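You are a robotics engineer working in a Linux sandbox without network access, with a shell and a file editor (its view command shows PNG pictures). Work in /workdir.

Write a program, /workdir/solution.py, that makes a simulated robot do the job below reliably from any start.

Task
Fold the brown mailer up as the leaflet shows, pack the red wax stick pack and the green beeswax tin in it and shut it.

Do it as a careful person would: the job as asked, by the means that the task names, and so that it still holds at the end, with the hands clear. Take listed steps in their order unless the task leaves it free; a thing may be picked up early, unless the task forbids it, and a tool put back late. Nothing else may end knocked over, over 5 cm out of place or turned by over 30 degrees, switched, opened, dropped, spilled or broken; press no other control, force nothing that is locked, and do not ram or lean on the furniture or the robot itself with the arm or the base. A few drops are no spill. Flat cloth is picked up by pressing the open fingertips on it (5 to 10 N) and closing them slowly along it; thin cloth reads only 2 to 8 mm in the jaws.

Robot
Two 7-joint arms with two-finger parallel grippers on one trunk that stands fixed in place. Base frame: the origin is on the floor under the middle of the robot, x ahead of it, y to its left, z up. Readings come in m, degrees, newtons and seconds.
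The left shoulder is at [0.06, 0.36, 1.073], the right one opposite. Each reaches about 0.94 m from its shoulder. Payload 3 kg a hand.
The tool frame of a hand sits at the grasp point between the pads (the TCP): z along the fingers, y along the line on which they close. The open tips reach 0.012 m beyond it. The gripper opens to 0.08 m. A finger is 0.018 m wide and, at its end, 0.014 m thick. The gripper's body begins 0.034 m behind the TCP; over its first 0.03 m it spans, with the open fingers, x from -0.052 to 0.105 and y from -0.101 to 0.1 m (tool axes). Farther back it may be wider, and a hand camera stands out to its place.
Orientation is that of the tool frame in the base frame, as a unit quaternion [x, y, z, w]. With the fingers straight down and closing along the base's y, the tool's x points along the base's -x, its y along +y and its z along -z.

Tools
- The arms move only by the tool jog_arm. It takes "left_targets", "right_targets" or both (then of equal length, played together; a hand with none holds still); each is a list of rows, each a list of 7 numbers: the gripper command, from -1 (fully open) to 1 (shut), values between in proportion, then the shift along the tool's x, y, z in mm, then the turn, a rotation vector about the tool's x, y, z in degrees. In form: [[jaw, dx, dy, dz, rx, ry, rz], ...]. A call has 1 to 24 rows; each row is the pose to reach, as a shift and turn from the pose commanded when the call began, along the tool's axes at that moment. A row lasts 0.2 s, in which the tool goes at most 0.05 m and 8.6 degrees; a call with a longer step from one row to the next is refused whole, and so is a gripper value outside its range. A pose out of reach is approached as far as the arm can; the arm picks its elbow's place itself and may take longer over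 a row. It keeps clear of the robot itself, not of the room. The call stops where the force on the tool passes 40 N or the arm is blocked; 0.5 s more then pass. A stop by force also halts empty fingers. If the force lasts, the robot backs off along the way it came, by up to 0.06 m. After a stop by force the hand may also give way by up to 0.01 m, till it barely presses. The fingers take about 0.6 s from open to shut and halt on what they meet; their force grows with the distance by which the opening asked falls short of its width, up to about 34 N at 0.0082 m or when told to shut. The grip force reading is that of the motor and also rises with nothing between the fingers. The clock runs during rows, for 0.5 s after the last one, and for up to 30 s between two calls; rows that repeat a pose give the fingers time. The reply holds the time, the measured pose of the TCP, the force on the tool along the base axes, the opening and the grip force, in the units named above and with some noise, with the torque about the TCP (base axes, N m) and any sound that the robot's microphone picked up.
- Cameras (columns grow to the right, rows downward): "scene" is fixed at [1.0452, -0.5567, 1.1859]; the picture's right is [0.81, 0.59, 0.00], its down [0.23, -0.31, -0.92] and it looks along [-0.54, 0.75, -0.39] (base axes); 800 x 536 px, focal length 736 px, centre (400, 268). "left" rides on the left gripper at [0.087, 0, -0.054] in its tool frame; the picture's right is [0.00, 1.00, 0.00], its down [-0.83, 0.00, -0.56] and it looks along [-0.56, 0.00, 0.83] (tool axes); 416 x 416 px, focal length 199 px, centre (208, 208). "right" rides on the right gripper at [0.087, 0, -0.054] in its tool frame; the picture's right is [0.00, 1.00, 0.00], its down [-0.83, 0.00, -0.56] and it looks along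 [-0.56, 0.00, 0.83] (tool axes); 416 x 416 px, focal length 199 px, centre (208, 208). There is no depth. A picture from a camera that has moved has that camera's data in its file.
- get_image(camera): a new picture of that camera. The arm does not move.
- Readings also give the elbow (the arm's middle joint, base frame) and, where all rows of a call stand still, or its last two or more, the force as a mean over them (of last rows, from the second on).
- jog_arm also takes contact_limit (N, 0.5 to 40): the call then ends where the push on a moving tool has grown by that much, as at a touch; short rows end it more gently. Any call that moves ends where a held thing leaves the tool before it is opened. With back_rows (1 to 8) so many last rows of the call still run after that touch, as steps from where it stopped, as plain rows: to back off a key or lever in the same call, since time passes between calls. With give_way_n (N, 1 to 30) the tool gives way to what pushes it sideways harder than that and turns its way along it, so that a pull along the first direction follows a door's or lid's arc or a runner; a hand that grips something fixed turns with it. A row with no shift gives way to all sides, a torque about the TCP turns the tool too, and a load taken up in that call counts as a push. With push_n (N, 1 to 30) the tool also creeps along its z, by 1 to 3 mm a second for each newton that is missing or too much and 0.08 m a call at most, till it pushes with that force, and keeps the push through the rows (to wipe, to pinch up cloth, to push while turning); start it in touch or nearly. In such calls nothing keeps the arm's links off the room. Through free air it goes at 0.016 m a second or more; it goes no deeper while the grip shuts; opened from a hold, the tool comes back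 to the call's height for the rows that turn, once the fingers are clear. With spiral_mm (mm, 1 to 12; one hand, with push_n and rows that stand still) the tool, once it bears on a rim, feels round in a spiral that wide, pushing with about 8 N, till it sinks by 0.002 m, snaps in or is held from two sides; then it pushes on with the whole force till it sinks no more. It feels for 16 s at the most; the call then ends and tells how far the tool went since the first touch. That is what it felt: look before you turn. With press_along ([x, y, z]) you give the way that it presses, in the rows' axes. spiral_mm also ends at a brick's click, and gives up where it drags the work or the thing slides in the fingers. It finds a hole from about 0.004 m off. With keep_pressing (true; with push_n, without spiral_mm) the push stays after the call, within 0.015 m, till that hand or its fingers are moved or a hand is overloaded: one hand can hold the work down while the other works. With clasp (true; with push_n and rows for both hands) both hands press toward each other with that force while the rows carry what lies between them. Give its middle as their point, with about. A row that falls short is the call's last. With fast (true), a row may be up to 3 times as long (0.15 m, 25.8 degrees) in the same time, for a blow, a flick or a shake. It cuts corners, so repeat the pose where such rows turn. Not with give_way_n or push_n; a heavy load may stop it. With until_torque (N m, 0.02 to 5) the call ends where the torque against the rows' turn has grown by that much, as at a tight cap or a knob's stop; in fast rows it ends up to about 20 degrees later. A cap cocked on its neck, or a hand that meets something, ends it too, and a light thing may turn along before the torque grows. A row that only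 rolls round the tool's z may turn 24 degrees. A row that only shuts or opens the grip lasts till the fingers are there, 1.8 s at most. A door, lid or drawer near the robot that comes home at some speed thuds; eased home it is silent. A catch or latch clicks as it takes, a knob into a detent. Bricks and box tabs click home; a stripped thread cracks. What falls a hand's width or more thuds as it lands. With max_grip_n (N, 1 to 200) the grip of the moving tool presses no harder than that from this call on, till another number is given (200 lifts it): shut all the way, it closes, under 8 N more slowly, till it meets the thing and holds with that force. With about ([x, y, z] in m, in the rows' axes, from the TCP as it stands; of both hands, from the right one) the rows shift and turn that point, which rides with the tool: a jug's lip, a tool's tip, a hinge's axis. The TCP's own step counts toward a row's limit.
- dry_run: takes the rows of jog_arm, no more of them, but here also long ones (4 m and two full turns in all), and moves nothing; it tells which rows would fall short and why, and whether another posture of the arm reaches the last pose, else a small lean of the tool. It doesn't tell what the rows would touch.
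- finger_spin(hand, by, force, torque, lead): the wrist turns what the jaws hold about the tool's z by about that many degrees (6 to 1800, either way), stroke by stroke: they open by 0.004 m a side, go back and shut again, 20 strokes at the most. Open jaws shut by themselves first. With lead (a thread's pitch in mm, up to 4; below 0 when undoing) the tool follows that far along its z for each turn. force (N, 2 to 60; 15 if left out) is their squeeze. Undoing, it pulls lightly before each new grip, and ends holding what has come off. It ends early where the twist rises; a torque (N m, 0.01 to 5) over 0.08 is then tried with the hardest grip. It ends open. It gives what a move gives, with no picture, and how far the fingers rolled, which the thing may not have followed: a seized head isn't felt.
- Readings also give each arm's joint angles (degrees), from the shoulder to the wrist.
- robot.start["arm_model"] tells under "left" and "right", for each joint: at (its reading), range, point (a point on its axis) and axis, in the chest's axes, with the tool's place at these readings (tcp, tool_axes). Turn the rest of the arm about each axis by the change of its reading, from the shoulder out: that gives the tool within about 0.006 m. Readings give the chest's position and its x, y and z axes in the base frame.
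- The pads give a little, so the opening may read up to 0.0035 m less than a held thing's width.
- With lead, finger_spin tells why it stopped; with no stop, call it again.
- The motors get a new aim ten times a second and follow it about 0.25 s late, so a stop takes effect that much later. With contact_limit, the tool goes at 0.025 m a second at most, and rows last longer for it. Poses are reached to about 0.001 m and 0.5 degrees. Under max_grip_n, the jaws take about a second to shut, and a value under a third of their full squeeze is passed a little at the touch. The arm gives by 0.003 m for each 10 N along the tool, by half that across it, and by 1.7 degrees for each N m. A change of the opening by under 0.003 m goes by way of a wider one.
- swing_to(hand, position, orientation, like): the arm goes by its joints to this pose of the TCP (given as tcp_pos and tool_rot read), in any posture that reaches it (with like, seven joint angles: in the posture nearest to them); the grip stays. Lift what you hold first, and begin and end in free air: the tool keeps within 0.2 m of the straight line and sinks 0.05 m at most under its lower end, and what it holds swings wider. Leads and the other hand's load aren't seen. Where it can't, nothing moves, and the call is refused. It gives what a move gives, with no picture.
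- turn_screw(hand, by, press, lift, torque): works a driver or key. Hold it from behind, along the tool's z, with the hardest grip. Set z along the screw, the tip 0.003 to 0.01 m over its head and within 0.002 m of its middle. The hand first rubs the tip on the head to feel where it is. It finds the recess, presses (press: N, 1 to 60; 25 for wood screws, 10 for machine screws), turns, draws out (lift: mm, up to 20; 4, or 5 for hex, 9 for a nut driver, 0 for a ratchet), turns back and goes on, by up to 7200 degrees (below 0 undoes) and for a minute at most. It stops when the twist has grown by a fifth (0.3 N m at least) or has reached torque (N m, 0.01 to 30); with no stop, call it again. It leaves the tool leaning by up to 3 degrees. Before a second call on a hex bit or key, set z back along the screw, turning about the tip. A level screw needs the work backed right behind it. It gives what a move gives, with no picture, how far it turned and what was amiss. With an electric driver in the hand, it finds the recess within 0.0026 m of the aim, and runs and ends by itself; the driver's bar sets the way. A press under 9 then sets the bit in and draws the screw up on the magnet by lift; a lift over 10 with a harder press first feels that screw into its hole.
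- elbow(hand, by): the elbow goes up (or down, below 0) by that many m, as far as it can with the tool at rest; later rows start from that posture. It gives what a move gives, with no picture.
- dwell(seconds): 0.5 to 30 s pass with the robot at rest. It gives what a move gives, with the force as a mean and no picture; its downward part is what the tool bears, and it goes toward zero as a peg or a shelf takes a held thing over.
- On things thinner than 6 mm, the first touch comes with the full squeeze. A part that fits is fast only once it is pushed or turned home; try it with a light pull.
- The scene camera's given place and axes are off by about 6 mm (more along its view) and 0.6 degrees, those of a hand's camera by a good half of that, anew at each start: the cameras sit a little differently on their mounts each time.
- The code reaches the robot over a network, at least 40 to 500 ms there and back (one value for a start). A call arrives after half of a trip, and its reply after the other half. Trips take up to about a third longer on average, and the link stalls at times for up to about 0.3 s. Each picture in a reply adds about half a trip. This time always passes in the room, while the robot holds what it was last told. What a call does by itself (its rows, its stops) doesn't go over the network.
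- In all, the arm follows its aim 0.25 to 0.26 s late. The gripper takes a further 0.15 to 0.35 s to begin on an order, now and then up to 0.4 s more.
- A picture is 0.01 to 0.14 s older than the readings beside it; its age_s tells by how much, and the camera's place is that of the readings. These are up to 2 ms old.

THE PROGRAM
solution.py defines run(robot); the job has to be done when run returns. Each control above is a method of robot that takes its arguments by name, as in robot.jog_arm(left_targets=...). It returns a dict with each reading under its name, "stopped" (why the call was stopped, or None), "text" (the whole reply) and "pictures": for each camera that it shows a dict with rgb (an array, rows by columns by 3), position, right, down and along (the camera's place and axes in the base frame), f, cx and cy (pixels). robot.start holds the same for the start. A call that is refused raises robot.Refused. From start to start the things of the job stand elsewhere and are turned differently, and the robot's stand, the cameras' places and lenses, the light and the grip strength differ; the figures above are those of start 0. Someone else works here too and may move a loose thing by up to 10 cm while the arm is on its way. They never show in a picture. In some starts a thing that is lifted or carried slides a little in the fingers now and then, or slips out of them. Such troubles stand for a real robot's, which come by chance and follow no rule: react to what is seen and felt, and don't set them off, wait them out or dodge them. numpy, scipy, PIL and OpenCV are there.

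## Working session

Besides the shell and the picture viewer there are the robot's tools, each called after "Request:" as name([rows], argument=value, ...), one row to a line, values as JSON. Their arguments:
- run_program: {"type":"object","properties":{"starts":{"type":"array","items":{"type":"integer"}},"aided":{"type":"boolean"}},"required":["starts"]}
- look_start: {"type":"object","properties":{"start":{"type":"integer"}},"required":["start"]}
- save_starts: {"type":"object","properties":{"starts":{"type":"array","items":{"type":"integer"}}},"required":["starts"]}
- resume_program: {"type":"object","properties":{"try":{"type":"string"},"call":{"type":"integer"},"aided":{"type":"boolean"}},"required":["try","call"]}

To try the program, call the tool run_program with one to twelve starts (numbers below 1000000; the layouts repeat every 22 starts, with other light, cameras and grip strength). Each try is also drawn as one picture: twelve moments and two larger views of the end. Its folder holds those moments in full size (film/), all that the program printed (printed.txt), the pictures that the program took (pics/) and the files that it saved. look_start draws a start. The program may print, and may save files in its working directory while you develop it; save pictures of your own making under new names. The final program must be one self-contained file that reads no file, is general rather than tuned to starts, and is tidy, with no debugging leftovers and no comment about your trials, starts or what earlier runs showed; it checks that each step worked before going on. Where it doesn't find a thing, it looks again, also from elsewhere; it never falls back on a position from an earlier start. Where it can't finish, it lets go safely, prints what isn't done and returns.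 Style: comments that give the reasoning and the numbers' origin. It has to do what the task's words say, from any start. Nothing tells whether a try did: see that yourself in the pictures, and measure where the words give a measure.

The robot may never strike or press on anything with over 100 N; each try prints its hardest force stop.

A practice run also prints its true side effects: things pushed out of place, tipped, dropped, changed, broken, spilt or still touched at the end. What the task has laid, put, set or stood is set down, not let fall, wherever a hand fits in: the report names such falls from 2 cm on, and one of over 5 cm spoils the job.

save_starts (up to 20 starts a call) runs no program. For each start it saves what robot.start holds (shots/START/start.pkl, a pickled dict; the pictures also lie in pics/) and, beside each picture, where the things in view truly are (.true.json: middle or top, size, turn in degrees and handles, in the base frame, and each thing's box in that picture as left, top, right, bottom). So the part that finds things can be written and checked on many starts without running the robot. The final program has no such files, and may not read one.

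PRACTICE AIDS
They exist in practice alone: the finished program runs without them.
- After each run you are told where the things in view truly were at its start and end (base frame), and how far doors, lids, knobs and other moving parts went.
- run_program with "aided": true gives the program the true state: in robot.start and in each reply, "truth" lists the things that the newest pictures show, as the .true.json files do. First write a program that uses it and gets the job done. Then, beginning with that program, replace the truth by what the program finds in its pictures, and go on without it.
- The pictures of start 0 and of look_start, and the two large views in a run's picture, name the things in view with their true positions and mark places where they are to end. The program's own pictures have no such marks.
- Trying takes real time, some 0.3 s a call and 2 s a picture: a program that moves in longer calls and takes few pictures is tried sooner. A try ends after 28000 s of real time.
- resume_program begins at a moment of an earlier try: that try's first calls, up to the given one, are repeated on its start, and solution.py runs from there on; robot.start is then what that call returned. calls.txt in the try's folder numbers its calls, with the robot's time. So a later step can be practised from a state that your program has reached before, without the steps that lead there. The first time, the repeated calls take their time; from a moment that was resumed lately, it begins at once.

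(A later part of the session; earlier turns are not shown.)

```bash
cd /workdir; ls; ls dev; wc -l dev/*.py; cat solution.py
```

```text
__pycache__
dev
pics
runs
shots
solution.py
start0
L
M
S
__pycache__
arm.py
card.py
dbg.py
e1.py
exp.py
exp_main.py
fold.py
fold_v2.py
lay.py
lib0.py
mk.sh
model.pkl
plan.py
rig.py
t1.py
t2.py
t3.py
v1.py
v2.py
v3.py
virt.py
viz.py
   82 dev/arm.py
   44 dev/card.py
   45 dev/dbg.py
   25 dev/e1.py
   64 dev/exp.py
   28 dev/exp_main.py
  210 dev/fold.py
  148 dev/fold_v2.py
   19 dev/lay.py
  107 dev/lib0.py
   64 dev/plan.py
  129 dev/rig.py
    7 dev/t1.py
   11 dev/t2.py
    8 dev/t3.py
    8 dev/v1.py
    9 dev/v2.py
   10 dev/v3.py
   52 dev/virt.py
   15 dev/viz.py
 1085 total
import sys; sys.path.insert(0,'/workdir/dev')
import exp, rig
def run(robot):
    try: exp.run(robot)
    except rig.Stop as e: print(e)
```

```bash
cd /workdir; cat dev/rig.py; cat dev/plan.py; cat dev/arm.py
```

```text
import re
import numpy as np
from scipy.spatial.transform import Rotation as Rot

A = np.array
HANDS = ('left', 'right')
def sd(a): return np.sin(np.radians(a))
def cd(a): return np.cos(np.radians(a))
def T(p=(0, 0, 0), R=None):
    M = np.eye(4); M[:3, 3] = p
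    if R is not None: M[:3, :3] = R
    return M
def rot(axis, deg):
    a = A(axis, float); return Rot.from_rotvec(a / np.linalg.norm(a) * np.radians(deg)).as_matrix()
def axes(z, x):
    z = A(z, float); z /= np.linalg.norm(z); x = A(x, float); x = x - z * (x @ z); x /= np.linalg.norm(x)
    return np.column_stack([x, np.cross(z, x), z])
def inv(M): return T(-M[:3, :3].T @ M[:3, 3], M[:3, :3].T)
def lerp(a, b, s):
    turn = Rot.from_matrix(a[:3, :3].T @ b[:3, :3]).as_rotvec()
    return T(a[:3, 3] * (1 - s) + b[:3, 3] * s, a[:3, :3] @ Rot.from_rotvec(s * turn).as_matrix())
def gap(a, b):
    return np.linalg.norm(a[:3, 3] - b[:3, 3]), np.degrees(Rot.from_matrix(a[:3, :3].T @ b[:3, :3]).magnitude())
TIP = T((0, 0, 12))

class Stop(Exception): pass
def clearance(a, b):
    d = np.linalg.norm(a[:, None, :3] - b[None, :, :3], axis=2) - a[:, None, 3] - b[None, :, 3]
    return d.min(), np.unravel_index(d.argmin(), d.shape)
def leaflet_room(L, balls):
    p = (balls[:, :3] - L[:3, 3]) @ L[:3, :3] - (0, -60, 0); u = A([0, sd(22), cd(22)])
    near = np.outer(np.clip(p @ u, 0, 318), u); near[:, 0] = np.clip(p[:, 0], -210, 210)
    return np.linalg.norm(p - near, axis=1) - balls[:, 3]


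class Rig:
    """All lengths in mm; poses are those of the middle of the fingertips' end."""
    real = True; L = None
    def __init__(s, robot):
        s.robot = robot; s.last = dict(robot.start); s.take(robot.start)
        s.cmd = {h: s.pose(h) for h in HANDS}
        s.open = {h: s.width(h) for h in HANDS}
    def take(s, rep):
        s.last = {**{k: v for k, v in s.last.items() if 'mean' not in k}, **rep}
        return rep
    def pose(s, h):
        return T(A(s.last[h + '_tcp_pos']) * 1000, Rot.from_quat(s.last[h + '_tool_rot']).as_matrix()) @ TIP
    def width(s, h): return s.last[h + '_gripper_width'] * 1000
    def force(s, h): return A(s.last.get(h + '_mean force', s.last[h + '_ft_force']))
    def move(s, paths, step=40, turn=8, opening=None, hold=0, **kw):
        paths = {h: ([w] if isinstance(w, np.ndarray) else list(w)) for h, w in paths.items()}
        if opening is not None:
            for h in paths: s.open[h] = opening.get(h, s.open[h]) if isinstance(opening, dict) else opening
        rows = {h: [] for h in paths}; at = {h: s.cmd[h] for h in paths}
        for i in range(max(map(len, paths.values()))):
            to = {h: w[min(i, len(w) - 1)] for h, w in paths.items()}
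            n = 1
            for h in paths:
                d, a = gap(at[h], to[h])
                roll = at[h][:3, 2] @ to[h][:3, 2] > 0.999999 and turn >= 8
                n = max(n, int(np.ceil(max(d / step, a / (22 if roll else turn)) - 1e-6)))
            for h in paths:
                rows[h] += [lerp(at[h], to[h], (k + 1) / n) for k in range(n)]; at[h] = to[h]
        for h in paths: rows[h] += [rows[h][-1]] * hold
        n = len(rows[h]); i = 0; jolts = 0
        while i < n:
            k = n - i if n - i <= 24 else min(24, n - i - 4); before = dict(s.cmd)
            stopped = s.jog({h: rows[h][i:i + k] for h in paths}, **kw)
            if stopped and 'passed its limit' in stopped:
                row = re.search(r'row (\d+)', stopped); done = int(row[1]) - 1 if row else k - 1
                holder = not any(h + ' hand' in stopped for h in paths)
                jolts += 1 if holder else 2
                if jolts > 3: return False
                if done: before.update({h: rows[h][i + done - 1] for h in paths})
                m = min(24, int(max(gap(s.cmd[h], before[h])[0] for h in HANDS) / 1.5) + 2)
                if s.jog({h: [lerp(s.cmd[h], before[h], (j + 1) / m) for j in range(m)] for h in HANDS}): return False
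                k = done
            elif stopped and 'left the tool' in stopped and jolts < 6:
                jolts += 1; row = re.search(r'row (\d+)', stopped); k = int(row[1]) - 1 if row else k - 1
            elif stopped: return False
            i += k
        return True
    def jog(s, rows, **kw):
        args = {}
        for h, poses in rows.items():
            jaw = float(np.clip(1 - s.open[h] / 40, -1, 1)); args[h + '_targets'] = []
            for M in poses:
                D = TIP @ inv(s.cmd[h]) @ M @ inv(TIP)
                args[h + '_targets'].append([jaw, *map(float, D[:3, 3]), *map(float, np.degrees(Rot.from_matrix(D[:3, :3]).as_rotvec()))])
        stopped = s.take(s.robot.jog_arm(**args, **kw))['stopped']
        for h in rows: s.cmd[h] = rows[h][-1]
        if stopped:
            for h in (HANDS if 'passed its limit' in stopped or 'left the tool' in stopped else rows): s.cmd[h] = s.pose(h)
        for h in rows:
            d, a = gap(s.cmd[h], s.pose(h))
            if d > 14 or a > 5: s.cmd[h] = s.pose(h); stopped = 'fell short'
        return stopped
    def joints(s, h): return A(s.last[h + '_joint angles'])
    def swing(s, h, M, q):
        tcp = M @ inv(TIP)
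        s.take(s.robot.swing_to(hand=h, position=list(tcp[:3, 3] / 1000), orientation=list(Rot.from_matrix(M[:3, :3]).as_quat()), like=list(map(float, q))))
        s.cmd[h] = M if max(gap(M, s.pose(h))) < 5 else s.pose(h)
    def enter(s, poses):
        order = list(poses)
        if len(order) == 2:
            room = lambda a, b: min(clearance(s.arm[a].balls(s.joints(a) * (1 - t) + s.postures[a] * t), s.arm[b].balls(s.joints(b)))[0] for t in np.linspace(0, 1, 9))
            order.sort(key=lambda h: -room(h, HANDS[h == 'left']))
        for h in order:
            if h in s.direct: s.move({h: poses[h]})
            else: s.swing(h, poses[h], s.postures[h])
    def room(s, balls):
        return min((balls[:, 2] - balls[:, 3]).min() - 740, 999 if s.L is None else leaflet_room(s.L, balls).min())
    def settle(g, goals):
        g.move(goals, step=1, hold=1)
        bias = {h: 0.0 for h in goals}
        for _ in range(3):
            err = {h: g.pose(h)[2, 3] - M[2, 3] for h, M in goals.items()}
            if max(map(abs, err.values())) < 0.5: break
            for h in goals: bias[h] -= err[h] * 0.8
            g.move({h: T((0, 0, bias[h])) @ M for h, M in goals.items()}, step=0.7, hold=1)
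    def press(g, h, newtons, way=(0, 0, -1), rate=3.5, most=5, step=0.7):
        for _ in range(6):
            lack = newtons + g.force(h) @ way
            if lack < 0.15 * newtons: return True
            g.move({h: T(A(way) * min(lack / rate, most)) @ g.cmd[h]}, step=step, hold=2)
        return False
    def dwell(s, seconds): s.take(s.robot.dwell(seconds=seconds))
    def look(s, cam):
        return s.take(s.robot.get_image(camera=cam))['pictures'][cam]
from arm import *
LINKS = 23
class Ghost:
    """Stands in for the Rig while a step is rehearsed: it only notes the poses."""
    real = False
    def __init__(s, g):
        s.cmd = dict(g.cmd); s.open = dict(g.open); s.track = []; s.first = {}
    def enter(s, poses):
        s.first = poses; s.cmd.update(poses); s.track.append((dict(s.cmd), dict(s.open)))
    def move(s, paths, opening=None, **_):
        paths = {h: ([w] if isinstance(w, np.ndarray) else list(w)) for h, w in paths.items()}
        if opening is not None:
            for h in paths: s.open[h] = opening.get(h, s.open[h]) if isinstance(opening, dict) else opening
        for i in range(max(map(len, paths.values()))):
            to = {h: w[min(i, len(w) - 1)] for h, w in paths.items()}
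            n = int(max(max(gap(s.cmd[h], to[h]) / A([60, 15])) for h in to)) + 1; at = dict(s.cmd)
            for k in range(n):
                s.cmd.update({h: lerp(at[h], to[h], (k + 1) / n) for h in to})
                if max(max(gap(s.cmd[h], s.track[-1][0][h]) / A([15, 5])) for h in to) > 1: s.track.append((dict(s.cmd), dict(s.open)))
        return True
    def pose(s, h): return s.cmd[h]
    def force(s, h): return np.full(3, 5.)
    def width(s, h): return s.open[h]
    def __getattr__(s, name): return lambda *a, **k: True
def tracks(g, h, ghost):
    """For every posture at the step's entry: (score, joints, spheres along the step)."""
    arm = g.arm[h]; out = []
    if h not in ghost.first: return [(50, None, A([arm.balls(g.joints(h), g.open[h])] * len(ghost.track)), '')]
    near, e = arm.follow(g.joints(h), ghost.first[h])
    for q0 in [near] * int(e < 1 and gap(g.cmd[h], ghost.first[h])[1] < 50) + arm.postures(ghost.first[h]):
        q = q0; balls = []; score = (50, ''); at = None
        for cmd, opening in ghost.track:
            if cmd[h] is not at:
                p, e = arm.ik(q, cmd[h]); at = cmd[h]
                b = arm.balls(p, opening[h])
                score = min(score, (2 * arm.margin(p) - 4 - e, 'lim'), (70 - np.abs(p - q).max(), 'jump'), (g.room(b[LINKS:]) - 15, 'room')); q = p
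                if score[0] < -30: break
            balls.append(b)
        else: out.append((score[0], q0, A(balls), score[1]))
    return out
def plan(g, step, *args):
    ghost = Ghost(g); step(ghost, *args); best = (-999, None, 'none')
    rights = tracks(g, 'right', ghost)
    for sl, ql, bl, wl in tracks(g, 'left', ghost):
        for sr, qr, br, wr in rights:
            d = np.linalg.norm(bl[:, :, None, :3] - br[:, None, :, :3], axis=3) - bl[:, :, None, 3] - br[:, None, :, 3]
            c = min(d[:, LINKS:].min(), d[:, :, LINKS:].min()) - 10
            qs = {h: q for h, q in zip(HANDS, (ql, qr)) if q is not None}
            score = min(sl, sr, c, 25) + (min(sl, 40) + min(sr, 40) + min(c, 40)) / 10 - sum(np.abs(q - g.joints(h))[:3].max() / 60 + abs(g.arm[h].swing(q) - 35) / 20 for h, q in qs.items())
            if score > best[0]: best = (score, qs, f'L {sl:.0f}{wl} R {sr:.0f}{wr} c {c:.0f} sw {[round(g.arm[h].swing(q)) for h, q in qs.items()]}')
    return best
def perform(g, step, variants):
    best = None
    for args in variants:
        p = plan(g, step, *args)
        if best is None or p[0] > best[0][0] + 3: best = p, args
        if best[0][0] > 18: break
    (score, qs, why), args = best
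    g.note(step.__name__, f'{score:.0f}', why, [a for a in args if not isinstance(a, np.ndarray)])
    if qs is None: raise Stop('out of reach')
    g.postures = qs; ghost = Ghost(g); step(ghost, *args)
    g.direct = [h for h in qs if np.abs(g.arm[h].follow(g.joints(h), ghost.first[h])[0] - qs[h]).max() < 0.1 and gap(g.cmd[h], ghost.first[h])[1] < 50]
    step(g, *args)
    return args
from rig import *
class Arm:
    def __init__(s, start, hand):
        m = start['arm_model'][hand]; C = T(A(start['chest position']) * 1000, A(start['chest axes']).T)
        s.side = 1 if hand == 'left' else -1
        s.at = A(m['at']); s.range = A(m['range']); s.axis = A(m['axis']) @ C[:3, :3].T
        s.axis /= np.linalg.norm(s.axis, axis=1, keepdims=True)
        s.point = A(m['point']) * 1000 @ C[:3, :3].T + C[:3, 3]
        s.tool = C @ T(A(m['tcp']) * 1000, axes(m['tool_axes'][2], m['tool_axes'][0])) @ TIP
        s.K = A([np.cross(np.eye(3), a) for a in s.axis]); s.KK = s.K @ s.K
    def fk(s, q):
        d = np.radians(q - s.at)[:, None, None]
        F = np.tile(np.eye(4), (7, 1, 1)); F[:, :3, :3] += np.sin(d) * s.K + (1 - np.cos(d)) * s.KK
        F[:, :3, 3] = s.point - (F[:, :3, :3] @ s.point[..., None])[..., 0]
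        for i in range(1, 7): F[i] = F[i - 1] @ F[i]
        return F[6] @ s.tool, (F[:, :3, :3] @ s.axis[..., None])[..., 0], (F[:, :3, :3] @ s.point[..., None])[..., 0] + F[:, :3, 3]
    def ik(s, q, goal, n=8):
        q = A(q, float)
        for _ in range(n):
            M, ax, pt = s.fk(q)
            D = goal[:3, :3] @ M[:3, :3].T
            e = np.r_[(goal[:3, 3] - M[:3, 3]) / 1000, 0.15 * (D[2, 1] - D[1, 2]), 0.15 * (D[0, 2] - D[2, 0]), 0.15 * (D[1, 0] - D[0, 1])]
            if np.abs(e).max() < 3e-4: break
            r = (M[:3, 3] - pt) / 1000
            J = np.vstack([(ax[:, [1, 2, 0]] * r[:, [2, 0, 1]] - ax[:, [2, 0, 1]] * r[:, [1, 2, 0]]).T, ax.T * 0.3])
            dq = np.degrees(J.T @ np.linalg.solve(J @ J.T + 1e-4 * np.eye(6), e))
            q = np.clip(q + dq / max(1, np.abs(dq).max() / 15), *s.range.T)
        return q, np.linalg.norm(e) * 1000
    def swivel(s, q, by):
        """The posture with the same tool pose and the elbow swung outward by so many degrees."""
        goal = s.fk(q)[0]
        for _ in range(int(np.ceil(abs(by) / 4))):
            M, ax, pt = s.fk(q)
            n = np.linalg.svd(np.vstack([np.cross(ax, M[:3, 3] - pt).T / 1000, ax.T]))[2][-1]
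            line = (pt[4] - pt[0]) / np.linalg.norm(pt[4] - pt[0]); way = -s.side * np.cross(line, pt[3] - pt[0])
            rate = np.cross(ax[:3], pt[3] - pt[:3]).T @ n[:3] @ way / (way @ way)
            q, _ = s.ik(np.clip(q + np.clip(n / rate * by / np.ceil(abs(by) / 4), -12, 12), *s.range.T), goal)
        return q
    def swing(s, q):
        M, ax, pt = s.fk(q); line = (pt[4] - pt[0]) / np.linalg.norm(pt[4] - pt[0])
        out = -s.side * np.cross(line, (0, 0, 1)); out /= np.linalg.norm(out); up = np.cross(line, out) * s.side
        return np.degrees(np.arctan2((pt[3] - pt[0]) @ out, (pt[3] - pt[0]) @ up))
    def follow(s, q, goal):
        """Joints after a straight move to goal, and by how many mm the move falls short on the way."""
        M = s.fk(q)[0]; d, a = gap(M, goal); n = int(max(d / 50, a / 12)) + 1; worst = 0
        for k in range(n):
            q, e = s.ik(q, lerp(M, goal, (k + 1) / n)); worst = max(worst, e)
        return q, worst
    def postures(s, goal):
        """Joint sets that reach goal, with the elbow swung outward by 10 to 85 degrees."""
        q = A([-25., 40, 55, 115, -30, 65, -45]); M = s.fk(q)[0]
        q, _ = s.follow(q, T(goal[:3, 3], axes(goal[:3, 2], M[:3, 0]))); M = s.fk(q)[0]
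        spin = np.degrees(np.arctan2(M[:3, 1] @ goal[:3, 0], M[:3, 0] @ goal[:3, 0])) * -s.side
        found = []; first = q
        for swings in ((40, 55, 70, 85), (25, 10)):
            q = first; q[6] = -45
            for swing in swings:
                q = s.swivel(q, swing - s.swing(q)); M = s.fk(q)[0]; p = q.copy()
                p[6] += np.degrees(np.arctan2(M[:3, 1] @ goal[:3, 0], M[:3, 0] @ goal[:3, 0])) * -s.side
                p[6] = (p[6] + 225) % 360 - 225
                flipped = p * (1, -1, 1, 1, 1, 1, 1) - 180 * np.sign(p) * (1, 0, 1, 0, 0, 0, 0)
                for p in (p, flipped):
                    if s.margin(p) > 3:
                        p, e = s.ik(p, goal)
                        if e < 1: found.append(p)
        return found
    def margin(s, q): return np.minimum(q - s.range[:, 0], s.range[:, 1] - q).min()
    def balls(s, q, opening=0):
        """Spheres (x, y, z, r) that cover the arm from the elbow on."""
        M, ax, pt = s.fk(q)
        w = pt[4]; u = ax[4] * np.sign(ax[4] @ (w - pt[3])); f = -s.side * ax[5]
        hand = hand_balls(opening, s.side); hand[:, :3] = hand[:, :3] @ M[:3, :3].T + M[:3, 3]
        top = M[:3, 3] - M[:3, 2] * 219
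        links = [(*(w + f * a - u * b), r) for a, b, r in ((0, 0, 52), (40, 0, 52), (80, 0, 50), (85, 60, 40), (70, 120, 40), (30, 180, 52), (0, 240, 60), (0, 310, 60))]
        return np.vstack([hand, links, [(*(w + top) / 2, 50), (*pt[3], 75)]])
def hand_balls(opening, side):
    b = [(0, s * (opening / 2 + y), -d, r) for s in (-1, 1) for y, d, r in ((7, 9, 9), (9, 23, 10), (13, 37, 13))]
    b += [(0, y, -d, r) for y in np.linspace(-1, 1, 7) * 77 for d, r in ((68, 23), (96, 28))]
    b += [(-36, 0, -76, 22), (88, 0, -82, 22), (55, 0, -100, 16), (0, 68 * side, -145, 24)]
    b += [(0, 0, -d, 46) for d in (150, 185, 220, 256)]
    return A(b, float)
PART = ['finger'] * 6 + ['body'] * 14 + ['box', 'cam', 'stalk', 'grip'] + ['wrist'] * 4 + ['j6', 'j6', 'fork', 'fork', 'fork', 'fore', 'fore', 'fore', 'l6', 'elbow']
```

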